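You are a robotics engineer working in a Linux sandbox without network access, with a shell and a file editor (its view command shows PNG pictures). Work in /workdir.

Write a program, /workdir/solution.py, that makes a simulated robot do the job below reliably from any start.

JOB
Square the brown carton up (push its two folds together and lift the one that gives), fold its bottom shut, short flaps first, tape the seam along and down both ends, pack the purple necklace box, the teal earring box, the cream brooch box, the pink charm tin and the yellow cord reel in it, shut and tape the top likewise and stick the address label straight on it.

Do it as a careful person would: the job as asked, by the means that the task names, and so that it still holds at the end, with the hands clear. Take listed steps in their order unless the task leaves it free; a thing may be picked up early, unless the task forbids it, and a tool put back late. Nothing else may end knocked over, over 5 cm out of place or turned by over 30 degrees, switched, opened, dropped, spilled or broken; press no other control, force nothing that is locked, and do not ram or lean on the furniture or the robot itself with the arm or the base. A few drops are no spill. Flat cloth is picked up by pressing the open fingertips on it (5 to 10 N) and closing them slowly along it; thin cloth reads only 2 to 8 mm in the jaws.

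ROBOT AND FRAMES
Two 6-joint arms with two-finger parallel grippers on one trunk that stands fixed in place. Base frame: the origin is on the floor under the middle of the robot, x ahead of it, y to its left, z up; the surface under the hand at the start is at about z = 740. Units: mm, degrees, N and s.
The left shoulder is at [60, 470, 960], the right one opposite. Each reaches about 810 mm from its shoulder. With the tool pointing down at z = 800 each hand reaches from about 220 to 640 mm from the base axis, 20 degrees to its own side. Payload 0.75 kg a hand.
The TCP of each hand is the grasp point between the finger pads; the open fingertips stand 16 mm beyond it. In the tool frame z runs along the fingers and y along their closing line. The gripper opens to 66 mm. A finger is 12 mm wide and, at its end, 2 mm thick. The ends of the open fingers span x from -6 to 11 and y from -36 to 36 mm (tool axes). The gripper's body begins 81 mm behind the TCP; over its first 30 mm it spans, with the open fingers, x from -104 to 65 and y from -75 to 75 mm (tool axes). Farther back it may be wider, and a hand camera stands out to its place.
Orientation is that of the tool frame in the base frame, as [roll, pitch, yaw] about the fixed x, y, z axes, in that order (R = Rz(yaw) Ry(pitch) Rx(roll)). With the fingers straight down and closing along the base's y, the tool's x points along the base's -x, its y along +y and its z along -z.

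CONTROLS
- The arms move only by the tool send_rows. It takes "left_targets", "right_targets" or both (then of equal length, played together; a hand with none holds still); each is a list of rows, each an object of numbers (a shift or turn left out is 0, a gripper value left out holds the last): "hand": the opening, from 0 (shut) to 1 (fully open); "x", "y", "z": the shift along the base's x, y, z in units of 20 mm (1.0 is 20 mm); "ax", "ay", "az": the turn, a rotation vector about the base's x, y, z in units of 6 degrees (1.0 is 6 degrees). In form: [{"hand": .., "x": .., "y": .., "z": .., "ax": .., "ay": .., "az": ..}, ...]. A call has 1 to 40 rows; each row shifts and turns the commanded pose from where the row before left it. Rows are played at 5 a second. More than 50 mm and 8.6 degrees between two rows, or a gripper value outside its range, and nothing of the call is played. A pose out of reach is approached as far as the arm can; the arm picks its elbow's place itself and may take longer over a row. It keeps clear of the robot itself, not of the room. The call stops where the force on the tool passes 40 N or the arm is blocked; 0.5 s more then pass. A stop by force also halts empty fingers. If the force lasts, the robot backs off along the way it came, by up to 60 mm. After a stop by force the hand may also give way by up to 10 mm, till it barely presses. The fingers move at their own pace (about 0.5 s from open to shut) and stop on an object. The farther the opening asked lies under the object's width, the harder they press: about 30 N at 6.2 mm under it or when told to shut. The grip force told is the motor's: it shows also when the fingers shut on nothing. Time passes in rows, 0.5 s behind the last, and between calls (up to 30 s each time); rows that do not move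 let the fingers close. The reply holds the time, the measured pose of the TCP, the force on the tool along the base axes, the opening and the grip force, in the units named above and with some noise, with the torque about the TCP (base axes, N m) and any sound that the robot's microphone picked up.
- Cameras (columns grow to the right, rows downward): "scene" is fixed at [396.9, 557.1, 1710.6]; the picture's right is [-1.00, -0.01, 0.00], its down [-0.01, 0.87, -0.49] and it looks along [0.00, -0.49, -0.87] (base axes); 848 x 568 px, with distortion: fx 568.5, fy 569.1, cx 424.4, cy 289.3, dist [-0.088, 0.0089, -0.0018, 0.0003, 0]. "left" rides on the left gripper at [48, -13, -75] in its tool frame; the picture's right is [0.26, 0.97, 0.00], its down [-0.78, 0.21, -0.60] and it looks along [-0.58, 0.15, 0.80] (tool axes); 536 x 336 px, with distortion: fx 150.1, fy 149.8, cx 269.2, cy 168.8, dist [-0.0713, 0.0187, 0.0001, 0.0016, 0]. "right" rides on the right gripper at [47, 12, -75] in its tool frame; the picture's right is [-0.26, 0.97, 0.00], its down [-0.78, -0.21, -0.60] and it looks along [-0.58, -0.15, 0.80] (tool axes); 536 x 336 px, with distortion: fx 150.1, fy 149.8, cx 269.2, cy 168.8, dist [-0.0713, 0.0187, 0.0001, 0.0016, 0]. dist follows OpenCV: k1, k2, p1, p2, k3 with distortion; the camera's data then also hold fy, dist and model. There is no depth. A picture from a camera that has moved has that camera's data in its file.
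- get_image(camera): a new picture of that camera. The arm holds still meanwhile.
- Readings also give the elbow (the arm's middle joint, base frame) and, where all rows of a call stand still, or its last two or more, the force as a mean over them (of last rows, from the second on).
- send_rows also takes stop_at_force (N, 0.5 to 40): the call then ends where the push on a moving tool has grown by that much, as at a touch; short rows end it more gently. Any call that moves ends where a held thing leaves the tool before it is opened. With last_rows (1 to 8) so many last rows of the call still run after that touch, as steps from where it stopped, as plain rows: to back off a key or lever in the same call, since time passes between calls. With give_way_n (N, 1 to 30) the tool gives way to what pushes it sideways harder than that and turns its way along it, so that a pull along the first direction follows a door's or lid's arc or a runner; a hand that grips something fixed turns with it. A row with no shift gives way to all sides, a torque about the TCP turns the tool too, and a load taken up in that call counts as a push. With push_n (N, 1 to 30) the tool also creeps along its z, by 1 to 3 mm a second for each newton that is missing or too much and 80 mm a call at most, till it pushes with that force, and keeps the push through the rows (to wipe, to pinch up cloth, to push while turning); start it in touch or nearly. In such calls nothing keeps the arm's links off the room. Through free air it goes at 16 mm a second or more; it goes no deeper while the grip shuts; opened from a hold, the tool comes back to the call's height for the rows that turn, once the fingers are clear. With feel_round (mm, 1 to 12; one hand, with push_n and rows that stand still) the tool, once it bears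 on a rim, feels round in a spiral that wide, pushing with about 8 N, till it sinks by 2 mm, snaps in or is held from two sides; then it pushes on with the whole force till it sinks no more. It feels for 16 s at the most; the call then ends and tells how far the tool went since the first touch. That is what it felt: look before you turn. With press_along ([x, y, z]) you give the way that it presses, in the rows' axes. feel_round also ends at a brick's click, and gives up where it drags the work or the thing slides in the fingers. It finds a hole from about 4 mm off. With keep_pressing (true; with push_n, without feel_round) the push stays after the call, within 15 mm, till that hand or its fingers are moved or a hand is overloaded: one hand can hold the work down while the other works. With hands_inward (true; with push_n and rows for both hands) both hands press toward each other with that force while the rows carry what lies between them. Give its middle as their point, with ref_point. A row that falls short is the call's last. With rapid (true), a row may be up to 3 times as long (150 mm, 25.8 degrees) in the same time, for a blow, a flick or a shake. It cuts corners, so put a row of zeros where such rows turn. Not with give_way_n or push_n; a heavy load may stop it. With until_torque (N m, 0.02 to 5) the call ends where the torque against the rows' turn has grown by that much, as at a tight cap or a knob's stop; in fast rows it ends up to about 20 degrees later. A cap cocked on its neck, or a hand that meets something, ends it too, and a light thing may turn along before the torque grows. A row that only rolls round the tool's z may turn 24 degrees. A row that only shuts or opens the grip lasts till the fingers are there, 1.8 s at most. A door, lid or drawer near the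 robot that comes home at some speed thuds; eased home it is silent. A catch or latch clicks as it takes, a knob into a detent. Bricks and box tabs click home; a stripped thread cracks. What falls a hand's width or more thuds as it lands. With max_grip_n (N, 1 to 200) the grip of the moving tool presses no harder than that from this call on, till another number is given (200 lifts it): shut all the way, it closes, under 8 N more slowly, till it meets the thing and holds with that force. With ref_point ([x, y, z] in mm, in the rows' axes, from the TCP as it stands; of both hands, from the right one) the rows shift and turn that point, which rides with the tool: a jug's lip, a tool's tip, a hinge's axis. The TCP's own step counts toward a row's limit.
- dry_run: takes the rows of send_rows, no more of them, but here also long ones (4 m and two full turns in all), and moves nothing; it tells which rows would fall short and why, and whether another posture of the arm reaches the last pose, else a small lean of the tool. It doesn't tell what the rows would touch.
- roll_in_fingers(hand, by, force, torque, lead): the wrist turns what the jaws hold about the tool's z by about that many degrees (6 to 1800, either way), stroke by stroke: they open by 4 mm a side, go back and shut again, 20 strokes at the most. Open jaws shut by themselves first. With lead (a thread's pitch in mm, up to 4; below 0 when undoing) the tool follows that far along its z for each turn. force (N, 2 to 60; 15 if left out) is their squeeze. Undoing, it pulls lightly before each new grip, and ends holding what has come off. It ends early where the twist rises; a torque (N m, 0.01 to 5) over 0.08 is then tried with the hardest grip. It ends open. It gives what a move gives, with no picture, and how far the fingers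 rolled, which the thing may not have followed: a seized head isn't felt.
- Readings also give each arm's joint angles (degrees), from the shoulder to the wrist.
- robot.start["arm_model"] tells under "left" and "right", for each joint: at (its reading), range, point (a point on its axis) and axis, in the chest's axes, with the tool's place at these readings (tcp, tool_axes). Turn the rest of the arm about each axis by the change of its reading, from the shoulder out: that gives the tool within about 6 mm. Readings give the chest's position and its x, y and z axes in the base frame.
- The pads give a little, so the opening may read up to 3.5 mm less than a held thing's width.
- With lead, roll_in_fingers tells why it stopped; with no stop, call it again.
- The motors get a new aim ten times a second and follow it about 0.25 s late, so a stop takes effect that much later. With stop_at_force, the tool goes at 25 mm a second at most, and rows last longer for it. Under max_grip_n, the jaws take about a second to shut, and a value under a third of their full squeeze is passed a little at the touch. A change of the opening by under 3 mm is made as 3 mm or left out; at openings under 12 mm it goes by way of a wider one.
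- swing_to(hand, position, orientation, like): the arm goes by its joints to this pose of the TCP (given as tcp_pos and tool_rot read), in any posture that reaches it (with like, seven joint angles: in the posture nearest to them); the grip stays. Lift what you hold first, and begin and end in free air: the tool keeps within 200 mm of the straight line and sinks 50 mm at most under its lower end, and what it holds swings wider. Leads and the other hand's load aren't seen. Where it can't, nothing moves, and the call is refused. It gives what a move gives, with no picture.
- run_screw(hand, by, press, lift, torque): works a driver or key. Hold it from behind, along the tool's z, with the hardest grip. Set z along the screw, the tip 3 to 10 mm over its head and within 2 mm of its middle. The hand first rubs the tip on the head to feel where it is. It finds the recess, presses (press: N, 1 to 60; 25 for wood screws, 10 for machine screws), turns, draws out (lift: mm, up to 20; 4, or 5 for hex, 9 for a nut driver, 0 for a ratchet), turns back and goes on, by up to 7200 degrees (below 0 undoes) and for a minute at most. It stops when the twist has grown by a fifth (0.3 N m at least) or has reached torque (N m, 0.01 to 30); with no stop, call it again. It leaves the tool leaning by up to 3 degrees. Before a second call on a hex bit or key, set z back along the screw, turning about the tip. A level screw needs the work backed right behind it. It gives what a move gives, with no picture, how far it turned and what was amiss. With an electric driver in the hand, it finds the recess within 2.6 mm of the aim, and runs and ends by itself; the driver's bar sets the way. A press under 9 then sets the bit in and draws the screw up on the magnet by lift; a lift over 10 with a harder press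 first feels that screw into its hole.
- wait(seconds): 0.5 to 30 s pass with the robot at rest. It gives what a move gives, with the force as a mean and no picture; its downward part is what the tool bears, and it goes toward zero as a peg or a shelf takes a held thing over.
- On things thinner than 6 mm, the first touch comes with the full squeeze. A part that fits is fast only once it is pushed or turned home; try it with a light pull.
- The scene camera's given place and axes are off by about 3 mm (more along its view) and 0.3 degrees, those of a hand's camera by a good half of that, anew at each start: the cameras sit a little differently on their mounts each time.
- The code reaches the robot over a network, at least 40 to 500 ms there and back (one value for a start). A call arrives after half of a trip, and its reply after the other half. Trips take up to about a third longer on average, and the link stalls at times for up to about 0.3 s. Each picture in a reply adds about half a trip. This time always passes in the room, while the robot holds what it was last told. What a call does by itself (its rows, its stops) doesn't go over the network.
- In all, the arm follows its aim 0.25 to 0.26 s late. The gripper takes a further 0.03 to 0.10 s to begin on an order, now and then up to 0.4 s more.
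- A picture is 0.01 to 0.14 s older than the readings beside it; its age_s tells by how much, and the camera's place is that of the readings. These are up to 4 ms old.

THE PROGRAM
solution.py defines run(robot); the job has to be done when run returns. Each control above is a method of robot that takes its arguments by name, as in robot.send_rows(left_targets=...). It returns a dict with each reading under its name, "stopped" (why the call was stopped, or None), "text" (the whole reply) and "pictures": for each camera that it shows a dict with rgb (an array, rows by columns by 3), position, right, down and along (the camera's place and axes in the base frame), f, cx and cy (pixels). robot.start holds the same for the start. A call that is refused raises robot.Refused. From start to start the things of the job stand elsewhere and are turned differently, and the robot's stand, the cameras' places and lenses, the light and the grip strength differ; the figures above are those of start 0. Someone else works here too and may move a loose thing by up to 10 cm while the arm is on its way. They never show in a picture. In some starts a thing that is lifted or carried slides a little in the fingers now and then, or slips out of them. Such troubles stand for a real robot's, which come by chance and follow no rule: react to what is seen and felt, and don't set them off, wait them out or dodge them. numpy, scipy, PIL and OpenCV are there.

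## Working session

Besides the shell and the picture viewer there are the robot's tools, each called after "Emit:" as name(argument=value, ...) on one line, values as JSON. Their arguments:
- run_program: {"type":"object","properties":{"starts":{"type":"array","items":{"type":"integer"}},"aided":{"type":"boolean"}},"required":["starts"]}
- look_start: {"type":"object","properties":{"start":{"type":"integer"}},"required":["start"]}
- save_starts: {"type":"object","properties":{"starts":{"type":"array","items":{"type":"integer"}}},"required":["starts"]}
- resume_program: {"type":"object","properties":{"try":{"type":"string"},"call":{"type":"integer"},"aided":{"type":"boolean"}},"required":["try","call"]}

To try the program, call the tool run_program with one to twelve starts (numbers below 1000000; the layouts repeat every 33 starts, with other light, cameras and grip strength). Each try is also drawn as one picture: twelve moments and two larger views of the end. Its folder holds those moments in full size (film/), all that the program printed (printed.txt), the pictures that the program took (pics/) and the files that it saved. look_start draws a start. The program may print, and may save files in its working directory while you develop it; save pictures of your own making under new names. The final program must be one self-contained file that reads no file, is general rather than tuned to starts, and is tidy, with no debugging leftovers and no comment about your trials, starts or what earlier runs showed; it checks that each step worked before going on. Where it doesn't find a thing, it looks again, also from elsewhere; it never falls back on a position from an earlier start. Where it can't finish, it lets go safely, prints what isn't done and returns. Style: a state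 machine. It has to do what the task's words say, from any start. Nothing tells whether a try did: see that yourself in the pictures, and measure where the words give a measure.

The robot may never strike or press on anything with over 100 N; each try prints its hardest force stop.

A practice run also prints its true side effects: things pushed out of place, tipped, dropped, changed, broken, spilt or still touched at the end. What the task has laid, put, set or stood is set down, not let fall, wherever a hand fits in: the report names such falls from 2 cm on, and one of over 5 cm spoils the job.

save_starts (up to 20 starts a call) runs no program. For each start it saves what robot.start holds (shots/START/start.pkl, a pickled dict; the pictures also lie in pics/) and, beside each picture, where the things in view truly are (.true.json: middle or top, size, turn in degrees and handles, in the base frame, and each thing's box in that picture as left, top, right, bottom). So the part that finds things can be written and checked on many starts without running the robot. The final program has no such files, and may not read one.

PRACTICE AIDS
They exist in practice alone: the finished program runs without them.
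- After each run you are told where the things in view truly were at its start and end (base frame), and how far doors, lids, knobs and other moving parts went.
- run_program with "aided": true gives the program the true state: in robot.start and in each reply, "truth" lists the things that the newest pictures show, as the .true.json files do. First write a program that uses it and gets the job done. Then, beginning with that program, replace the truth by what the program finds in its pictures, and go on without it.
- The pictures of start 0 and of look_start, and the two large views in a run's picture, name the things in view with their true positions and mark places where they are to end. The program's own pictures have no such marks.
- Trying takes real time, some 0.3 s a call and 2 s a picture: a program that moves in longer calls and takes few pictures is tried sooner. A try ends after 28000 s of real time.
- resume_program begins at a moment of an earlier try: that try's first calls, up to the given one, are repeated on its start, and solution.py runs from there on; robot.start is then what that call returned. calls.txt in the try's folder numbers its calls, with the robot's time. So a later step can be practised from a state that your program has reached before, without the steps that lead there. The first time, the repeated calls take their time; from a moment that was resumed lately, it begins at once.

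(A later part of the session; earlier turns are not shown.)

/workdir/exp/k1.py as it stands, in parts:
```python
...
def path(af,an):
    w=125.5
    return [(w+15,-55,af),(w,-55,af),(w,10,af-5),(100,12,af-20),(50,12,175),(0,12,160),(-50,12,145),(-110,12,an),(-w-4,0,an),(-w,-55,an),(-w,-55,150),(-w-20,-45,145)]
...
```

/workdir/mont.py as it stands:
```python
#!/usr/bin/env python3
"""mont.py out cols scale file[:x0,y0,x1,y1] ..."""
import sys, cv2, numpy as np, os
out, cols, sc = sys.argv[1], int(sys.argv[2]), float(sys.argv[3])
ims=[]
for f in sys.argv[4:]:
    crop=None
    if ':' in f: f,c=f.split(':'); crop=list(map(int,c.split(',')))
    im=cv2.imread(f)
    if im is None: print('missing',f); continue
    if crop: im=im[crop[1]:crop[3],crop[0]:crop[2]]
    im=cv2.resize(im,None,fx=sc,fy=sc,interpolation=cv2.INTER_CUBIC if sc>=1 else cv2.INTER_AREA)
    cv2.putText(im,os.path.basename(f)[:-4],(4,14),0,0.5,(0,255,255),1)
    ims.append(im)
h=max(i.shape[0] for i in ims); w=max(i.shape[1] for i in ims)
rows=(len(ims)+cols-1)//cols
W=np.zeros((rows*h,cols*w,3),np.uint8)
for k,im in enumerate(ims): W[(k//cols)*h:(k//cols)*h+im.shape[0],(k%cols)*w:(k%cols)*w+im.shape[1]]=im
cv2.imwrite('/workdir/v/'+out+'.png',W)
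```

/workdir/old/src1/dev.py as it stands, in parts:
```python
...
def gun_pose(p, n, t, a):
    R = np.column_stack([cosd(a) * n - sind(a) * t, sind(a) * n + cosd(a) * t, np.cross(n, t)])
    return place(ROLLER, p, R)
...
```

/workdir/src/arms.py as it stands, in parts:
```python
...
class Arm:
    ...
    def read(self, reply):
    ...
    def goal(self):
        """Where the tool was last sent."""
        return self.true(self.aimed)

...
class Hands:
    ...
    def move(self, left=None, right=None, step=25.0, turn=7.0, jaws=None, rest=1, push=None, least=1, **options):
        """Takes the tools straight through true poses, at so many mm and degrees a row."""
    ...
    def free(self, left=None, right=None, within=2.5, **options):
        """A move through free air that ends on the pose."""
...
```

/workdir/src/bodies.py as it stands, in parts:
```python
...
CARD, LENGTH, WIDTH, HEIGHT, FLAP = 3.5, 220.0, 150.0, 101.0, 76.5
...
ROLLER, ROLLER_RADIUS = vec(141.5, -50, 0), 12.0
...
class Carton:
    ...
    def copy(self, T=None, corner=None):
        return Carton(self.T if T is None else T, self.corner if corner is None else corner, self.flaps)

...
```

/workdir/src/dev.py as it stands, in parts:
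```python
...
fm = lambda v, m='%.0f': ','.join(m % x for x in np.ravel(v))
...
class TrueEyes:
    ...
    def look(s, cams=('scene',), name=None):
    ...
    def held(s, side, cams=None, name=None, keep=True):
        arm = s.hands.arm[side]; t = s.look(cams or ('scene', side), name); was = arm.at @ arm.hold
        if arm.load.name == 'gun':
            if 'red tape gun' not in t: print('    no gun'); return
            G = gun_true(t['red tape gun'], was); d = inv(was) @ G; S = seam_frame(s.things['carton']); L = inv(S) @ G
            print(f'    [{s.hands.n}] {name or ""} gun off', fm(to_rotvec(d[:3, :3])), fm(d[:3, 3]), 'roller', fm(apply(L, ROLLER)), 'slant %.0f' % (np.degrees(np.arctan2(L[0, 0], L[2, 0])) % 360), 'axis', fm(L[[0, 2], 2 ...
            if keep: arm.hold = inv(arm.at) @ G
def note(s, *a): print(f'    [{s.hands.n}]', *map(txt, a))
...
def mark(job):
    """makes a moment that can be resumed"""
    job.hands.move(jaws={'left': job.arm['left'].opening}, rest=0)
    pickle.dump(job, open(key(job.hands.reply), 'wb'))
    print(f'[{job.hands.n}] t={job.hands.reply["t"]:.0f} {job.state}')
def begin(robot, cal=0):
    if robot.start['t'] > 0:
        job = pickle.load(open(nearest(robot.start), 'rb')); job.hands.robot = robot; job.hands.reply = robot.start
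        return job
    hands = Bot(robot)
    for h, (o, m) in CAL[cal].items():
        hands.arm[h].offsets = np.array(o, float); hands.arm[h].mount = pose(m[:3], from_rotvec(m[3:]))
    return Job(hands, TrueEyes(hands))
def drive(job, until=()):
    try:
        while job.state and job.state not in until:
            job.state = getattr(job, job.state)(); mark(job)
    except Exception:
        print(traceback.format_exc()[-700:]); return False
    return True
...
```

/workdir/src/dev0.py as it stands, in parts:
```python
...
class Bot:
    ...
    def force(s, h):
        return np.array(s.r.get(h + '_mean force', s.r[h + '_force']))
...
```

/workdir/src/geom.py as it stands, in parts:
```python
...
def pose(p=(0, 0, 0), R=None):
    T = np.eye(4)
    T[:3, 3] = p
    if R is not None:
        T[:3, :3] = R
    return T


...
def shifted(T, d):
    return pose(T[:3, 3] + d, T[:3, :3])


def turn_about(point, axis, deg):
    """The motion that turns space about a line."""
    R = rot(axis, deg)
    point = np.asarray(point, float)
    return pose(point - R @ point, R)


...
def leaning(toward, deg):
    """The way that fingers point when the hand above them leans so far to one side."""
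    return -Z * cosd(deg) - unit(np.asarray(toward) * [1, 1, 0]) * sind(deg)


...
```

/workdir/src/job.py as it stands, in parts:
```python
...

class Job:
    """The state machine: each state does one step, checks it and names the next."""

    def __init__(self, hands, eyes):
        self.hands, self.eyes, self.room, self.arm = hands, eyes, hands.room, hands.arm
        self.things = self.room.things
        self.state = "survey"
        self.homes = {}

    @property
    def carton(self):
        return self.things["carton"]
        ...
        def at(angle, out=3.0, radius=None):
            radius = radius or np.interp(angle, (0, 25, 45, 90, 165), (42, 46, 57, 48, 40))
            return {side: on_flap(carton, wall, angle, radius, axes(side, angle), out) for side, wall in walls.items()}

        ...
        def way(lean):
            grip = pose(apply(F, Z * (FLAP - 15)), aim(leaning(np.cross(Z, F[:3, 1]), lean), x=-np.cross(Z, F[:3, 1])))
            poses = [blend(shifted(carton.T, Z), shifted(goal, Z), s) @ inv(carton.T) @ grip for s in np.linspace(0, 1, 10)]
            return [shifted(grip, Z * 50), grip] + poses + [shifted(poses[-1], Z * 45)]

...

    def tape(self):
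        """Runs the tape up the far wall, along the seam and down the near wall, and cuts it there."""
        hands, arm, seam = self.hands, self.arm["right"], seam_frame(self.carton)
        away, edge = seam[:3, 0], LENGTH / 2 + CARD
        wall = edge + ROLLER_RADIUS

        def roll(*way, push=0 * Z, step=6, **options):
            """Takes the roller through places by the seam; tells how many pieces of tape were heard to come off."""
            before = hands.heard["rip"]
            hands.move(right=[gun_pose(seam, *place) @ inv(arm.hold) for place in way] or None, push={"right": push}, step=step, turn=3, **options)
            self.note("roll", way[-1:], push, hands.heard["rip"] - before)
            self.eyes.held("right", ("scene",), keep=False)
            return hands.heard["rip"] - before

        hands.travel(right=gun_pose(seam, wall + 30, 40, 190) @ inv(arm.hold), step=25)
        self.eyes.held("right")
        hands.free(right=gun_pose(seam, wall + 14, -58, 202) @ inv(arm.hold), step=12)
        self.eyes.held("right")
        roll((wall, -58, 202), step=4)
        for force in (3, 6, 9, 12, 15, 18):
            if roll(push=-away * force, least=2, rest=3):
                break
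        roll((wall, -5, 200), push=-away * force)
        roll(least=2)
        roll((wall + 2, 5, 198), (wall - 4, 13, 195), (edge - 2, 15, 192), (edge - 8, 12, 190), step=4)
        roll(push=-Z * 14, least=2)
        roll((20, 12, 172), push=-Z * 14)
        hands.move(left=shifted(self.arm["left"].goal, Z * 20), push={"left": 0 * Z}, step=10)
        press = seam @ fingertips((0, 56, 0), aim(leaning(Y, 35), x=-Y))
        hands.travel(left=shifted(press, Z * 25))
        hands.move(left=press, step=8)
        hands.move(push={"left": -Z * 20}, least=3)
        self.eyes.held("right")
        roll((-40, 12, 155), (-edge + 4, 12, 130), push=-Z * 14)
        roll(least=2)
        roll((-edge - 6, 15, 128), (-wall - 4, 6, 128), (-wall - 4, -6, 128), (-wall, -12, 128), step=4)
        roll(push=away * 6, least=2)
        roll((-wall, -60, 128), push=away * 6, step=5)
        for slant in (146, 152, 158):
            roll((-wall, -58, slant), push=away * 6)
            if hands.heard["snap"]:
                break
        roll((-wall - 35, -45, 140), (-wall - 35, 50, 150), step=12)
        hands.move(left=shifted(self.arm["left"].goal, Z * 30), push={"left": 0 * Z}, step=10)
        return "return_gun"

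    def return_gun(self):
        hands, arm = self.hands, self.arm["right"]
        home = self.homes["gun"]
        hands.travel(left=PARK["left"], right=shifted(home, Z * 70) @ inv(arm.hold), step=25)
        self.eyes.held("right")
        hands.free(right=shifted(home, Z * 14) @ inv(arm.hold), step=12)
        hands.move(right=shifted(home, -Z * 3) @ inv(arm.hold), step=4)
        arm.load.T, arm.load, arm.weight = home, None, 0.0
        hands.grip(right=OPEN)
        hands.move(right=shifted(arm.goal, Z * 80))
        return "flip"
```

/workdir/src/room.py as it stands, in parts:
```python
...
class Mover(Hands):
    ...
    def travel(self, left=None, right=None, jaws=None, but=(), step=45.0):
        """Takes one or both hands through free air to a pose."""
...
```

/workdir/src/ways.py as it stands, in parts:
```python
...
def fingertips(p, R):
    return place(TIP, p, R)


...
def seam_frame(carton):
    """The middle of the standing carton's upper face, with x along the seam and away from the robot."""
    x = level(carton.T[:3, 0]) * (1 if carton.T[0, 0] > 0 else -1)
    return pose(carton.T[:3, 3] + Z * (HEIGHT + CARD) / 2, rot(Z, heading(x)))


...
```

View /workdir/v/m.png

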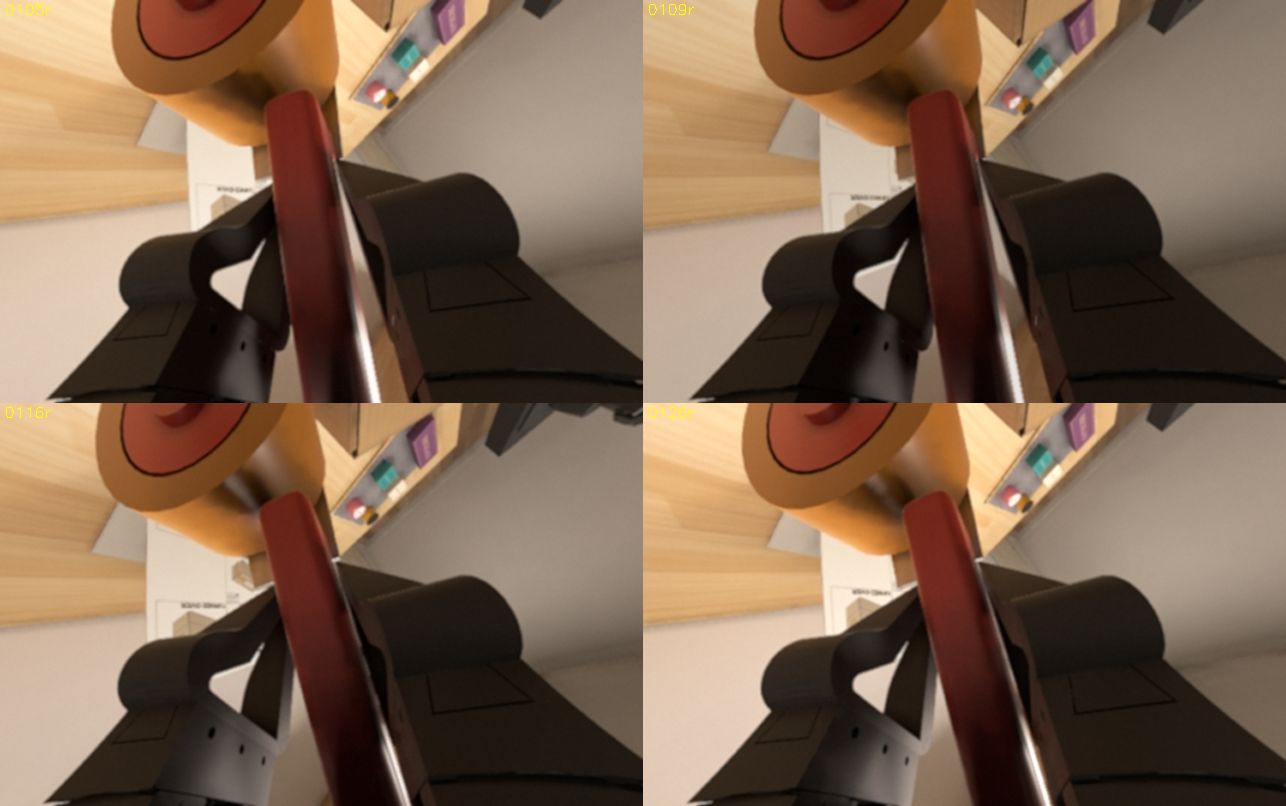

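```bash
cd /workdir
cd src; python3 - <<'E'
s=open('job.py').read()
a=s.index("    def tape(self):"); b=s.index("    def return_gun(self):")
s=s[:a]+'''    def tape(self):
        """Runs the tape up the far wall, along the seam and down the near wall, and cuts it there."""
        hands, arm, seam = self.hands, self.arm["right"], seam_frame(self.carton)
        away, edge = seam[:3, 0], LENGTH / 2 + CARD
        wall = edge + ROLLER_RADIUS

        def roll(*way, push=0 * Z, step=6, keep=False, **options):
            """Takes the roller through places by the seam; tells how many pieces of tape were heard to come off."""
            before = hands.heard["rip"]
            hands.move(right=[gun_pose(seam, *place) @ inv(arm.hold) for place in way] or None, push={"right": push}, step=step, turn=3, **options)
            self.note("roll", way[-1:], push, hands.heard["rip"] - before, "T", arm.torque @ seam[:3, 1])
            self.eyes.held("right", ("scene",), keep=keep)
            return hands.heard["rip"] - before

        def take_up(play):
            arm.hold = arm.hold @ turn_about(GUN_PIVOT, Z, play)

        far = 206
        hands.travel(right=gun_pose(seam, wall + 30, 40, 190) @ inv(arm.hold), step=25)
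        self.eyes.held("right", ("scene",))
        hands.free(right=gun_pose(seam, wall + 14, -60, far) @ inv(arm.hold), step=12)
        roll((wall, -60, far), step=4, keep=True)
        take_up(6)
        roll((wall, -60, far), push=-away * 14, least=5, keep=True)
        roll((wall, -8, far), push=-away * 14, step=4)
        roll((wall, 0, far - 3), push=-away * 4, least=3)
        roll((wall + 1, 8, far - 8), (wall - 5, 15, far - 14), (edge - 2, 17, 185), (edge - 8, 14, 178), step=4, keep=True)
        roll((edge - 8, 12, 170), push=-Z * 12, least=2)
        roll((20, 12, 165), push=-Z * 12)
        hands.move(left=shifted(self.arm["left"].goal, Z * 20), push={"left": 0 * Z}, step=10)
        press = seam @ fingertips((0, 56, 0), aim(leaning(Y, 35), x=-Y))
        hands.travel(left=shifted(press, Z * 25))
        hands.move(left=press, step=8)
        hands.move(push={"left": -Z * 20}, least=3)
        self.eyes.held("right")
        roll((-40, 12, 160), (-edge + 4, 12, 155), push=-Z * 12)
        roll((-edge + 4, 13, 135), least=2, keep=True)
        roll((-edge - 6, 15, 130), (-wall - 4, 6, 126), (-wall - 4, -6, 126), (-wall, -12, 126), step=4)
        take_up(-12)
        roll((-wall, -12, 126), push=away * 12, least=5, keep=True)
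        roll((-wall, -62, 126), push=away * 12, step=4)
        for slant in (146, 152, 158):
            roll((-wall, -60, slant), push=away * 8)
            if hands.heard["snap"]:
                break
        roll((-wall - 35, -45, 140), (-wall - 35, 50, 150), step=12)
        hands.move(left=shifted(self.arm["left"].goal, Z * 30), push={"left": 0 * Z}, step=10)
        return "return_gun"

'''+s[b:]
s=s.replace("\n\n\nclass Job:","\nGUN_PIVOT = vec(-38, -17, 0)\n\n\nclass Job:")
open('job.py','w').write(s)
E
cd /workdir; cat > solution.py <<'E'
import sys; sys.path[:0]=['/workdir/src','/workdir/exp']
from dev import *
def run(robot):
    j=begin(robot); drive(j,('flip',))
E
```

```text
(no output)
```

Emit:
resume_program(try="064_start0", call=100, aided=true)

```text
start 0: the program ran to its end; ended at 337 s after 52 calls; force stops 1, the hardest at 69 N; side effects: none; picture: runs/066_start0/film.png
truly, at the start (base frame, mm): brown carton middle [484.0, 89.0, 742.0], turned -87.0 degrees; purple necklace box middle [355.0, 327.0, 765.0], turned 92.0 degrees; teal earring box middle [459.0, 288.0, 767.0], turned 92.0 degrees; cream brooch box middle [451.0, 381.0, 766.0], turned 92.0 degrees; pink charm tin middle [558.0, 296.0, 768.0], turned 95.0 degrees; yellow cord reel middle [551.0, 390.0, 769.0], turned 95.0 degrees; address label middle [405.0, -452.0, 815.0], turned -93.0 degrees; brown carton back bottom flap middle [402.0, -65.0, 751.0], turned to 0.0 degrees (shut 90.0, open 0.0); brown carton back wall middle [491.0, -61.0, 751.0], turned to 178.0 degrees (shut 90.0, open 0.0); brown carton front bottom flap middle [396.0, 85.0, 742.0], turned to 0.0 degrees (shut 90.0, open 0.0); brown carton left bottom flap middle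 [398.0, 120.0, 748.0], turned to 0.0 degrees (shut 90.0, open 0.0); brown carton back top flap middle [580.0, -57.0, 751.0], turned to 0.0 degrees (shut 90.0, open 0.0); brown carton left wall middle [483.0, 124.0, 748.0], turned to 2.0 degrees (shut 90.0, open 0.0); red tape gun middle [450.0, -293.0, 769.0], turned -3.0 degrees; grey project board middle [460.0, 336.0, 745.0], turned 95.0 degrees; brown carton front top flap middle [573.0, 92.0, 742.0], turned to 0.0 degrees (shut 90.0, open 0.0)
truly, at the end (base frame, mm): brown carton middle [419.0, -108.0, 866.0], turned -11.0 degrees; purple necklace box middle [355.0, 327.0, 765.0], turned 92.0 degrees; teal earring box middle [459.0, 288.0, 767.0], turned 92.0 degrees; cream brooch box middle [451.0, 381.0, 766.0], turned 92.0 degrees; pink charm tin middle [558.0, 296.0, 768.0], turned 95.0 degrees; yellow cord reel middle [551.0, 390.0, 769.0], turned 95.0 degrees; address label middle [405.0, -452.0, 815.0], turned -93.0 degrees; red tape gun middle [453.0, -305.0, 769.0], turned -6.0 degrees; label feeder middle [431.0, -453.0, 777.0], turned -93.0 degrees; brown carton front top flap middle [419.0, -108.0, 778.0], turned to -1.3 degrees (shut 90.0, open 0.0); brown carton front bottom flap middle [425.0, -78.0, 940.0], turned to 53.4 degrees (shut 90.0, open 0.0); brown carton right bottom flap middle [510.0, -46.0, 911.0], turned to 93.3 degrees (shut 90.0, open 0.0); brown carton right wall middle [547.0, -55.0, 866.0], turned to 87.4 degrees (shut 90.0, open 0.0); brown carton left bottom flap middle [365.0, -20.0, 910.0], turned to 95.1 degrees (shut 90.0, open 0.0); brown carton right top flap middle [547.0, -55.0, 782.0], turned to 0.1 degrees (shut 90.0, open 0.0); brown carton left wall middle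 [328.0, -11.0, 866.0], turned to 87.4 degrees (shut 90.0, open 0.0)
truly, parts that move: brown carton back bottom flap turns from 90 (shut) to 0 (open) degrees: 0 at the start, 0 to 90.4 on the way, 52.9 at the end; brown carton back wall turns from 90 (shut) to 0 (open) degrees: 178 at the start, 87.5 to 178 on the way, 88.3 at the end; brown carton front bottom flap turns from 90 (shut) to 0 (open) degrees: 0 at the start, 0 to 90.5 on the way, 53.4 at the end; brown carton left bottom flap turns from 90 (shut) to 0 (open) degrees: 0 at the start, 0 to 95.3 on the way, 95.1 at the end; brown carton back top flap turns from 90 (shut) to 0 (open) degrees: 0 at the start, 0 to 1.4 on the way, 1.4 at the end; brown carton left wall turns from 90 (shut) to 0 (open) degrees: 2 at the start, 2 to 92.5 on the way, 87.4 at the end; brown carton front top flap turns from 90 (shut) to 0 (open) degrees: 0 at the start, -1.3 to 0 on the way, -1.3 at the end; brown carton right bottom flap turns from 90 (shut) to 0 (open) degrees: 93.4 at the start, 93.3 to 93.4 on the way, 93.3 at the end
    [102]  gun off -1,1,-1 2,-2,3 roller 150,1,40 slant 191 axis 1,-1 j=22
    [106] roll ((125.5, -60, 206),) 0.0,0.0,0.0 0 T -0.1
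    [107]  gun off 1,-0,0 1,-0,-0 roller 126,-3,-67 slant 206 axis -0,1 j=22
    [108] roll ((125.5, -60, 206),) -12.0,7.1,-0.0 0 T -1.6
    [109]  gun off -1,-0,1 2,2,-0 roller 126,-0,-68 slant 202 axis 4,-1 j=23
    [110] roll ((125.5, -8, 206),) -12.0,7.1,-0.0 1 T -1.5
    [111]  gun off -6,-4,1 -1,3,2 roller 128,-16,-15 slant 202 axis 11,0 j=24
    [112] roll ((125.5, 0, 203),) -3.4,2.0,-0.0 0 T -0.2
    [113]  gun off -6,-4,-0 -2,2,2 roller 126,-18,-6 slant 203 axis 8,1 j=23
    [114] roll ((105.5, 14, 178),) 0.0,0.0,0.0 0 T 0.3
    [115]  gun off -3,-3,-1 -3,2,3 roller 98,-14,13 slant 181 axis 2,4 j=22
    [116] roll ((105.5, 12, 170),) -0.0,-0.0,-12.0 0 T 0.3
    [117]  gun off -2,-4,-3 -0,-2,2 roller 93,-14,12 slant 173 axis 1,4 j=22
    [118] heard: snap
    [118] roll ((20, 12, 165),) -0.0,-0.0,-12.0 0 T -0.1
    [119]  gun off -3,-3,-2 -1,-2,2 roller 11,-18,12 slant 168 axis 2,4 j=22
    [126]  gun off -1,-4,-3 -1,-1,3 roller 8,-22,12 slant 168 axis -0,5 j=22
    [127] roll ((-109.5, 12, 155),) -0.0,-0.0,-12.0 0 T 0.1
    [128]  gun off -1,-4,-5 -0,-4,4 roller -135,-17,-3 slant 161 axis -1,5 j=22
    [129] roll ((-109.5, 13, 135),) 0.0,0.0,0.0 0 T 0.6
    [130]  gun off -1,-4,-5 -0,-2,4 roller -131,-14,3 slant 141 axis -2,3 j=22
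    [131] roll ((-125.5, -12, 126),) 0.0,0.0,0.0 0 T 0.4
    [132]  gun off 1,-0,-1 -1,-0,-0 roller -133,-2,-23 slant 128 axis -1,-0 j=22
    [133] roll ((-125.5, -12, 126),) 10.3,-6.1,0.0 1 T 1.5
    [134]  gun off 9,-3,4 -1,-0,6 roller -124,-4,-21 slant 127 axis -10,-7 j=23
    [135] roll ((-125.5, -62, 126),) 10.3,-6.1,0.0 1 T 0.6
    [136]  gun off 8,-7,-0 -4,-5,9 roller -125,-21,-75 slant 130 axis -13,-2 j=23
    [137] roll ((-125.5, -60, 146),) 6.9,-4.1,0.0 0 T 0.5
    [138]  gun off 8,-7,-0 -3,-6,9 roller -147,-19,-68 slant 150 axis -11,1 j=23
    [139] heard: snap
    [139] roll ((-160.5, 50, 150),) 0.0,0.0,0.0 0 T 0.2
    [140]  gun off 3,-3,3 -2,-1,5 roller -161,-10,47 slant 148 axis -5,1 j=22
[142] t=315 return_gun
    [146]  gun off 7,13,7 2,3,-11 roller 352,-142,-130 slant 106 axis 15,55 j=20
    [150] STOP stopped in row 2 (right hand): the force on the tool passed its limit at 69 N (the reading
[152] t=337 flip
```

```bash
cd /workdir/runs/066_start0; python3 /workdir/mont.py m 3 2.4 0109s.png:280,130,460,290 0111s.png:280,130,460,290 0113s.png:280,130,460,290 0115s.png:280,130,460,290 0117s.png:280,130,460,290 0119s.png:280,130,460,290
```

```text
(no output)
```

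View /workdir/v/m.png

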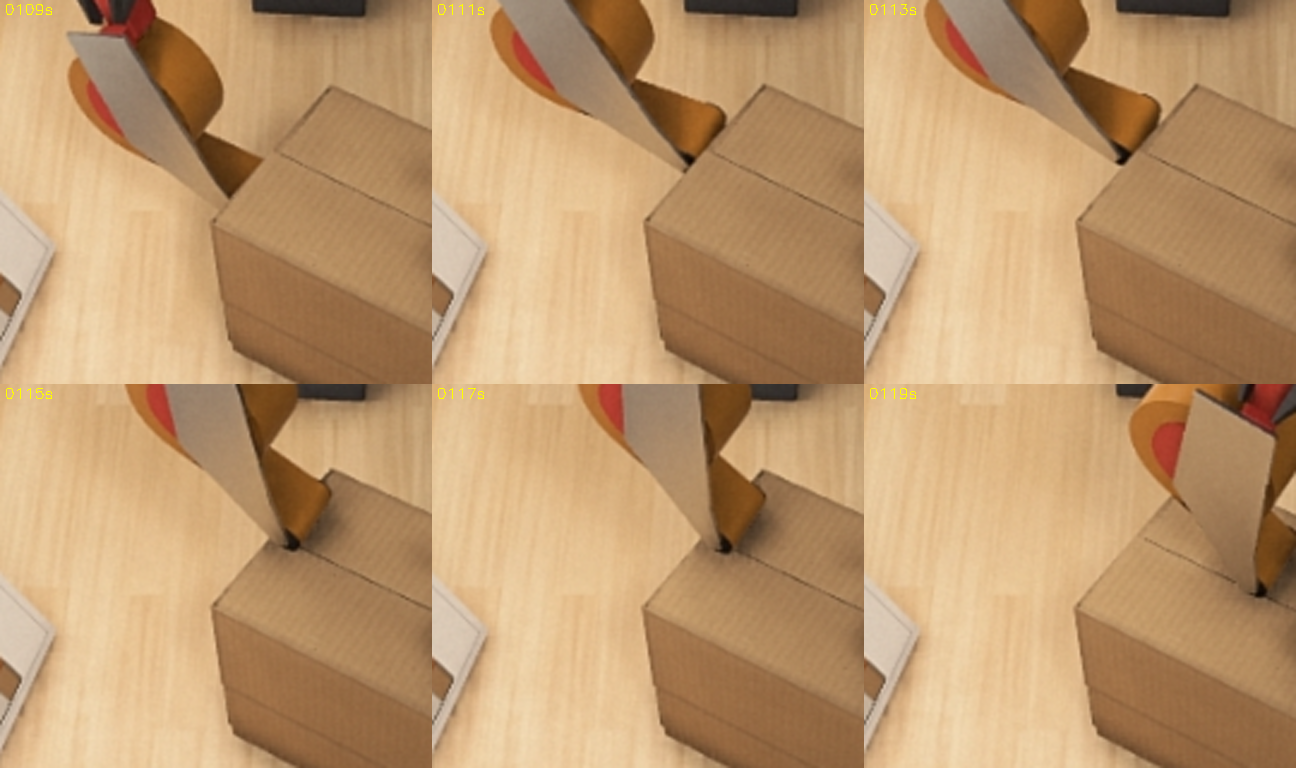

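```bash
cd /workdir; cat > exp/tp.py <<'E'
from dev import *
class T:
    def __init__(s,robot):
        s.j=j=begin(robot); s.hands,s.eyes,s.arm=j.hands,j.eyes,j.arm['right']; s.S=seam_frame(j.carton); s.u=s.S[:3,0]
    def P(s,a,h,sl): return gun_pose(s.S,a,h,sl)@inv(s.arm.hold)
    def roll(s,*way,f=(0,0),look=0,step=4,**o):
        b=s.hands.heard.copy()
        s.hands.move(right=[s.P(*p) for p in way] or None,push=dict(right=s.u*f[0]+Z*f[1]),step=step,turn=3,**o)
        a=s.arm; e=(a.at[:3,3]-a.goal[:3,3])@s.S[:3,:3]
        print(f'[{s.hands.n}]',way[-1:],f,'rip',s.hands.heard['rip']-b['rip'],'F',fm(a.force@s.S[:3,:3]),'T',fm(a.torque@s.S[:3,:3],'%.1f'),'e',fm(e),'j %.1f'%a.jaws)
        if look: s.eyes.held('right',('scene',),keep=look>1)
E
cat > solution.py <<'E'
import sys; sys.path[:0]=['/workdir/src','/workdir/exp']
from tp import *
def run(robot):
    t=T(robot)
    t.hands.travel(right=t.P(104,45,168),step=25); t.eyes.held('right',('scene',))
    t.roll((104,20,168),look=2); t.roll((104,12,168),look=2); mark(t.j)
    a=104
    for f in (6,10,14,18):
        t.roll(f=(0,-f),least=2); a-=14; t.roll((a,12,168),f=(0,-f)); a-=14; t.roll((a,12,168),f=(0,-f),look=1)
    print(t.hands.reply['text'][-300:])
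E
```

```text
(no output)
```

Emit:
resume_program(try="064_start0", call=100, aided=true)

```text
start 0: the program ran to its end; ended at 257 s after 23 calls; force stops 0; side effects: order carton back bottom is still touched; order carton front bottom is still touched; order gun is still touched; picture: runs/067_start0/film.png
truly, at the start (base frame, mm): brown carton middle [484.0, 89.0, 742.0], turned -87.0 degrees; purple necklace box middle [355.0, 327.0, 765.0], turned 92.0 degrees; teal earring box middle [459.0, 288.0, 767.0], turned 92.0 degrees; cream brooch box middle [451.0, 381.0, 766.0], turned 92.0 degrees; pink charm tin middle [558.0, 296.0, 768.0], turned 95.0 degrees; yellow cord reel middle [551.0, 390.0, 769.0], turned 95.0 degrees; address label middle [405.0, -452.0, 815.0], turned -93.0 degrees; brown carton back bottom flap middle [402.0, -65.0, 751.0], turned to 0.0 degrees (shut 90.0, open 0.0); brown carton back wall middle [491.0, -61.0, 751.0], turned to 178.0 degrees (shut 90.0, open 0.0); brown carton front bottom flap middle [396.0, 85.0, 742.0], turned to 0.0 degrees (shut 90.0, open 0.0); brown carton left bottom flap middle [398.0, 120.0, 748.0], turned to 0.0 degrees (shut 90.0, open 0.0); brown carton back top flap middle [580.0, -57.0, 751.0], turned to 0.0 degrees (shut 90.0, open 0.0); brown carton left wall middle [483.0, 124.0, 748.0], turned to 2.0 degrees (shut 90.0, open 0.0); red tape gun middle [450.0, -293.0, 769.0], turned -3.0 degrees; grey project board middle [460.0, 336.0, 745.0], turned 95.0 degrees; brown carton front top flap middle [573.0, 92.0, 742.0], turned to 0.0 degrees (shut 90.0, open 0.0)
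truly, at the end (base frame, mm): brown carton middle [317.0, -94.0, 866.0], turned -31.0 degrees; purple necklace box middle [355.0, 327.0, 765.0], turned 92.0 degrees; brown carton inside top [356.0, -28.0, 911.0], turned -31.0 degrees; teal earring box middle [459.0, 288.0, 767.0], turned 92.0 degrees; cream brooch box middle [451.0, 381.0, 766.0], turned 92.0 degrees; pink charm tin middle [558.0, 296.0, 768.0], turned 95.0 degrees; yellow cord reel middle [551.0, 390.0, 769.0], turned 95.0 degrees; address label middle [405.0, -452.0, 815.0], turned -93.0 degrees; brown carton left bottom flap middle [295.0, 7.0, 910.0], turned to 95.3 degrees (shut 90.0, open 0.0); brown carton front bottom flap middle [337.0, -61.0, 917.0], turned to 90.4 degrees (shut 90.0, open 0.0); brown carton back bottom flap middle [382.0, 2.0, 917.0], turned to 90.4 degrees (shut 90.0, open 0.0); brown carton left wall middle [263.0, 28.0, 866.0], turned to 87.4 degrees (shut 90.0, open 0.0); red tape gun middle [371.0, -39.0, 1080.0], turned -33.0 degrees; brown carton back wall middle [401.0, 35.0, 866.0], turned to 92.6 degrees (shut 90.0, open 0.0); brown carton right bottom flap middle [424.0, -65.0, 911.0], turned to 93.4 degrees (shut 90.0, open 0.0); brown carton left top flap middle [263.0, 28.0, 781.0], turned to 0.0 degrees (shut 90.0, open 0.0)
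truly, parts that move: brown carton back bottom flap turns from 90 (shut) to 0 (open) degrees: 0 at the start, 0 to 90.4 on the way, 90.4 at the end; brown carton back wall turns from 90 (shut) to 0 (open) degrees: 178 at the start, 92.6 to 178 on the way, 92.6 at the end; brown carton front bottom flap turns from 90 (shut) to 0 (open) degrees: 0 at the start, 0 to 90.4 on the way, 90.4 at the end; brown carton left bottom flap turns from 90 (shut) to 0 (open) degrees: 0 at the start, 0 to 95.3 on the way, 95.3 at the end; brown carton back top flap turns from 90 (shut) to 0 (open) degrees: 0 at the start, 0 to 0 on the way, 0 at the end; brown carton left wall turns from 90 (shut) to 0 (open) degrees: 2 at the start, 2 to 87.4 on the way, 87.4 at the end; brown carton front top flap turns from 90 (shut) to 0 (open) degrees: 0 at the start, 0 to 0 on the way, 0 at the end; brown carton right bottom flap turns from 90 (shut) to 0 (open) degrees: 93.4 at the start, 93.4 to 93.4 on the way, 93.4 at the end
    [102]  gun off 2,5,-0 1,-1,-7 roller 100,23,46 slant 168 axis -1,-5 j=22
[103] ((104, 20, 168),) (0, 0) rip 0 F 0,-5,-3 T 0.4,0.1,-0.0 e -2,1,-3 j 21.8
    [104]  gun off -0,0,-0 0,-0,-0 roller 100,1,16 slant 169 axis -0,0 j=22
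[105] ((104, 12, 168),) (0, 0) rip 1 F 2,14,10 T -0.5,0.2,-0.1 e -1,3,-0 j 21.8
    [106]  gun off 0,-0,-0 0,-1,0 roller 100,3,11 slant 169 axis -0,0 j=22
[107] t=234 tape
[108] () (0, -6) rip 0 F 2,11,12 T -0.3,0.2,-0.0 e -1,3,-0 j 21.8
[109] ((90, 12, 168),) (0, -6) rip 0 F 4,19,8 T -0.4,-0.1,-0.0 e 1,1,-1 j 21.8
[110] ((76, 12, 168),) (0, -6) rip 1 F 3,20,8 T -0.2,0.1,-0.0 e 1,0,-1 j 21.8
    [111]  gun off -1,0,0 -0,0,1 roller 77,-1,11 slant 168 axis 1,0 j=22
[112] () (0, -10) rip 0 F -0,2,-2 T 0.5,-0.1,0.0 e 0,-0,-1 j 21.8
[113] ((62, 12, 168),) (0, -10) rip 1 F 4,17,8 T 0.1,0.0,0.1 e 2,-0,-1 j 21.8
[114] ((48, 12, 168),) (0, -10) rip 1 F 3,9,2 T 0.5,-0.1,0.1 e 2,1,-1 j 21.8
    [115]  gun off -1,0,-0 -0,-0,0 roller 49,1,11 slant 168 axis 0,-0 j=22
[116] () (0, -14) rip 0 F 3,11,7 T 0.5,-0.1,0.1 e 2,0,-1 j 21.8
[117] ((34, 12, 168),) (0, -14) rip 0 F 3,16,10 T 0.5,-0.1,0.1 e 2,1,-1 j 21.8
[118] ((20, 12, 168),) (0, -14) rip 1 F 3,16,10 T 0.4,-0.1,0.2 e 2,0,-1 j 21.8
    [119]  gun off 0,-0,0 0,0,0 roller 24,-0,11 slant 167 axis -0,-0 j=22
[120] () (0, -18) rip 0 F 1,0,1 T 0.7,-0.0,0.2 e 1,-1,-1 j 21.8
[121] ((6, 12, 168),) (0, -18) rip 1 F 2,12,11 T 0.1,-0.1,0.1 e 3,-2,-1 j 21.8
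[122] ((-8, 12, 168),) (0, -18) rip 0 F 3,-4,-0 T 0.5,-0.1,0.2 e 4,-2,-1 j 21.8
    [123]  gun off -2,-0,-0 -1,-0,-0 roller -3,-5,12 slant 168 axis 1,1 j=22
1.8
right_gripper_force: 30.0
right_joint angles: [62.0, 12.0, 0.0, 70.4, -15.6, 60.3, -2.7]
right_elbow: [117.0, -363.1, 1240.9]
right joints allow a turn about the tool's z of: [170.0, -170.0]
chest position: [-0.1, 0.1, 960.0]
chest axes: [[1.0, 0.0, 0.0002], [0.0, 1.0, 0.0], [-0.0002, 0.0, 1.0]]
```

```bash
cd /workdir; cat > solution.py <<'E'
import sys; sys.path[:0]=['/workdir/src','/workdir/exp']
from tp import *
def run(robot):
    t=T(robot); W=125; A=200
    t.hands.travel(right=t.P(W+30,40,190),step=25); t.eyes.held('right',('scene',))
    t.hands.free(right=t.P(W+12,-62,A),step=12); t.eyes.held('right',('scene',))
    t.roll((W,-62,A),look=2); mark(t.j)
    for h in (-62,-52,-44,-36,-28,-20,-12,-4):
        t.roll((W,h,A),f=(-5,0),look=h in(-62,-36,-4))
    t.roll((W,2,A),f=(-2,0),look=2)
    t.roll((W,9,A-5),(W-5,14,A-10),(111,15,185),look=2); mark(t.j)
    t.roll((108,11,175),f=(0,-6),look=2)
    for a in (98,88,78,68,58): t.roll((a,11,168),f=(0,-6))
    S=t.S
    for a,y in ((38,6),(18,12),(-2,18),(-22,24)):
        t.S=S@pose((0,y,0)); t.roll((a,11,168),f=(0,-6),look=1)
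    t.eyes.look(('scene',))
E
```

```text
(no output)
```

Emit:
resume_program(try="064_start0", call=100, aided=true)

```text
start 0: the program ran to its end; ended at 281 s after 39 calls; force stops 0; side effects: order carton back bottom is still touched; order carton front bottom is still touched; order gun is still touched; picture: runs/068_start0/film.png
truly, at the start (base frame, mm): brown carton middle [484.0, 89.0, 742.0], turned -87.0 degrees; purple necklace box middle [355.0, 327.0, 765.0], turned 92.0 degrees; teal earring box middle [459.0, 288.0, 767.0], turned 92.0 degrees; cream brooch box middle [451.0, 381.0, 766.0], turned 92.0 degrees; pink charm tin middle [558.0, 296.0, 768.0], turned 95.0 degrees; yellow cord reel middle [551.0, 390.0, 769.0], turned 95.0 degrees; address label middle [405.0, -452.0, 815.0], turned -93.0 degrees; brown carton back bottom flap middle [402.0, -65.0, 751.0], turned to 0.0 degrees (shut 90.0, open 0.0); brown carton back wall middle [491.0, -61.0, 751.0], turned to 178.0 degrees (shut 90.0, open 0.0); brown carton front bottom flap middle [396.0, 85.0, 742.0], turned to 0.0 degrees (shut 90.0, open 0.0); brown carton left bottom flap middle [398.0, 120.0, 748.0], turned to 0.0 degrees (shut 90.0, open 0.0); brown carton back top flap middle [580.0, -57.0, 751.0], turned to 0.0 degrees (shut 90.0, open 0.0); brown carton left wall middle [483.0, 124.0, 748.0], turned to 2.0 degrees (shut 90.0, open 0.0); red tape gun middle [450.0, -293.0, 769.0], turned -3.0 degrees; grey project board middle [460.0, 336.0, 745.0], turned 95.0 degrees; brown carton front top flap middle [573.0, 92.0, 742.0], turned to 0.0 degrees (shut 90.0, open 0.0)
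truly, at the end (base frame, mm): brown carton middle [317.0, -94.0, 866.0], turned -31.0 degrees; purple necklace box middle [355.0, 327.0, 765.0], turned 92.0 degrees; brown carton inside top [356.0, -28.0, 911.0], turned -31.0 degrees; teal earring box middle [459.0, 288.0, 767.0], turned 92.0 degrees; cream brooch box middle [451.0, 381.0, 766.0], turned 92.0 degrees; pink charm tin middle [558.0, 296.0, 768.0], turned 95.0 degrees; yellow cord reel middle [551.0, 390.0, 769.0], turned 95.0 degrees; address label middle [405.0, -452.0, 815.0], turned -93.0 degrees; brown carton left bottom flap middle [295.0, 7.0, 910.0], turned to 95.3 degrees (shut 90.0, open 0.0); brown carton front bottom flap middle [337.0, -61.0, 917.0], turned to 90.5 degrees (shut 90.0, open 0.0); brown carton back bottom flap middle [382.0, 2.0, 917.0], turned to 90.4 degrees (shut 90.0, open 0.0); brown carton left wall middle [263.0, 28.0, 866.0], turned to 87.4 degrees (shut 90.0, open 0.0); red tape gun middle [368.0, -7.0, 1079.0], turned -31.0 degrees; brown carton back wall middle [401.0, 35.0, 866.0], turned to 92.6 degrees (shut 90.0, open 0.0); brown carton right bottom flap middle [423.0, -65.0, 911.0], turned to 93.3 degrees (shut 90.0, open 0.0); brown carton left top flap middle [263.0, 28.0, 781.0], turned to 0.0 degrees (shut 90.0, open 0.0)
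truly, parts that move: brown carton back bottom flap turns from 90 (shut) to 0 (open) degrees: 0 at the start, 0 to 90.4 on the way, 90.4 at the end; brown carton back wall turns from 90 (shut) to 0 (open) degrees: 178 at the start, 92.6 to 178 on the way, 92.6 at the end; brown carton front bottom flap turns from 90 (shut) to 0 (open) degrees: 0 at the start, 0 to 90.5 on the way, 90.5 at the end; brown carton left bottom flap turns from 90 (shut) to 0 (open) degrees: 0 at the start, 0 to 95.3 on the way, 95.3 at the end; brown carton back top flap turns from 90 (shut) to 0 (open) degrees: 0 at the start, 0 to 0 on the way, 0 at the end; brown carton left wall turns from 90 (shut) to 0 (open) degrees: 2 at the start, 2 to 87.4 on the way, 87.4 at the end; brown carton front top flap turns from 90 (shut) to 0 (open) degrees: 0 at the start, 0 to 0 on the way, 0 at the end; brown carton right bottom flap turns from 90 (shut) to 0 (open) degrees: 93.4 at the start, 93.3 to 93.4 on the way, 93.3 at the end
0.2,-0.4,-0.2 e 1,1,-6 j 21.8
    [106]  gun off -2,-0,0 -0,-0,0 roller 127,-3,-68 slant 200 axis 2,0 j=22
[107] t=235 tape
[108] ((125, -62, 200),) (-5, 0) rip 0 F 18,20,-2 T -0.1,-0.2,0.3 e -4,2,-5 j 21.8
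    [109]  gun off 4,0,2 0,2,-0 roller 128,3,-72 slant 198 axis -2,1 j=22
[110] ((125, -52, 200),) (-5, 0) rip 0 F 2,-2,-12 T 0.4,-0.5,-0.1 e -5,4,1 j 21.8
[111] ((125, -44, 200),) (-5, 0) rip 0 F 1,-1,-13 T 0.4,-0.6,-0.2 e -5,3,0 j 21.8
[112] ((125, -36, 200),) (-5, 0) rip 0 F 1,-2,-13 T 0.4,-0.5,-0.2 e -5,3,-2 j 21.8
    [113]  gun off 1,0,2 -0,2,0 roller 129,2,-44 slant 197 axis 0,0 j=22
[114] ((125, -28, 200),) (-5, 0) rip 0 F -3,-10,-13 T 0.4,-0.5,-0.1 e -5,3,-2 j 21.8
[115] ((125, -20, 200),) (-5, 0) rip 0 F -10,-19,-13 T 0.4,-0.5,-0.1 e -5,4,-4 j 21.8
[116] ((125, -12, 200),) (-5, 0) rip 0 F -10,-20,-13 T 0.4,-0.5,-0.1 e -5,3,-3 j 21.8
[117] ((125, -4, 200),) (-5, 0) rip 0 F -12,-22,-14 T 0.4,-0.5,-0.1 e -6,4,0 j 21.8
    [118]  gun off 2,0,1 1,1,-0 roller 126,7,-9 slant 198 axis -1,-0 j=22
[119] ((125, 2, 200),) (-2, 0) rip 0 F -10,-16,-10 T 0.2,-0.1,0.1 e -4,3,-1 j 21.8
    [120]  gun off 1,0,1 -0,1,-0 roller 126,4,-2 slant 198 axis -0,-0 j=22
[121] ((111, 15, 185),) (0, 0) rip 0 F 12,24,6 T -0.3,0.3,0.2 e 1,2,-4 j 21.8
    [122]  gun off 1,0,0 -1,1,0 roller 112,2,12 slant 185 axis -1,0 j=22
[123] t=256 tape
[124] ((108, 11, 175),) (0, -6) rip 1 F 5,9,2 T 0.2,0.2,0.0 e -1,0,-0 j 21.8
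    [125]  gun off 1,-0,0 -0,-0,1 roller 106,1,11 slant 175 axis -1,-0 j=22
[126] ((98, 11, 168),) (0, -6) rip 0 F 5,19,8 T -0.3,0.1,0.0 e 0,-0,-1 j 21.8
[127] ((88, 11, 168),) (0, -6) rip 1 F 6,19,9 T -0.3,0.1,-0.0 e 1,-1,-0 j 21.8
[128] ((78, 11, 168),) (0, -6) rip 0 F 4,18,9 T -0.2,0.1,0.0 e 0,-1,-1 j 21.8
[129] ((68, 11, 168),) (0, -6) rip 1 F 4,18,5 T 0.3,0.0,0.0 e 1,0,-1 j 21.8
[130] ((58, 11, 168),) (0, -6) rip 0 F 3,18,7 T 0.1,0.1,0.0 e 1,0,-1 j 21.8
[131] ((38, 11, 168),) (0, -6) rip 1 F 1,-17,-10 T 0.4,0.1,0.1 e 0,1,-0 j 21.8
    [132]  gun off -1,0,0 -1,0,-0 roller 38,6,11 slant 168 axis 0,-0 j=22
[133] ((18, 11, 168),) (0, -6) rip 1 F 2,-18,-8 T 0.3,0.1,0.1 e -0,1,-1 j 21.8
    [134]  gun off 0,-0,-0 -1,-0,-0 roller 15,13,11 slant 169 axis -0,-0 j=22
[135] ((-2, 11, 168),) (0, -6) rip 0 F 2,-18,-9 T 0.3,0.1,0.1 e 0,0,-0 j 21.8
    [136]  gun off 0,0,-1 -1,0,0 roller -4,18,11 slant 169 axis -0,0 j=22
[137] ((-22, 11, 168),) (0, -6) rip 0 F 3,-18,-8 T 0.3,0.1,0.1 e -1,0,-1 j 21.8
    [138]  gun off 0,0,-1 -1,-0,0 roller -25,24,11 slant 169 axis -0,0 j=22
```

```bash
cd /workdir
cat > solution.py <<'E'
import sys; sys.path[:0]=['/workdir/src','/workdir/exp']
from tp import *
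def run(robot):
    t=T(robot); W=125; A=200; hands=t.hands; L=hands.arm['left']
    t.roll((W,-62,A),f=(-9,0),least=3,look=2)
    for h in (-54,-46,-38,-30,-22,-14,-6,0):
        t.roll((W,h,A),f=(-9,0),look=h in(-38,-6))
    t.roll((W,4,A),f=(-3,0),look=2)
    t.roll((W,9,A-5),(W-5,14,A-10),(111,15,185),look=2)
    t.roll((108,11,175),f=(0,-7),look=2)
    t.roll((20,11,165),f=(0,-7),look=1)
    hands.move(left=shifted(L.goal, Z * 20), push={"left": 0 * Z}, step=10)
    press = t.S @ fingertips((0, 56, 0), aim(leaning(Y, 35), x=-Y))
    hands.travel(left=shifted(press, Z * 25)); hands.move(left=press, step=8); hands.move(push={"left": -Z * 20}, least=3)
    t.roll((-50,11,160),(-108,11,150),f=(0,-7),look=2); mark(t.j)
    t.roll((-110,13,135),look=2)
    t.roll((-119,13,130),(-W-2,5,128),(-W,-2,126),look=2)
    t.roll((-W,-2,126),f=(8,0),least=3,look=2)
    for h in (-10,-18,-26,-34,-42,-50,-58,-66):
        t.roll((-W,h,126),f=(8,0),look=h in(-26,-66))
    mark(t.j)
    for a in (134,142,150,158):
        t.roll((-W,-62,a),f=(8,0),look=1)
        if hands.heard['snap']: break
E
```

```text
(no output)
```

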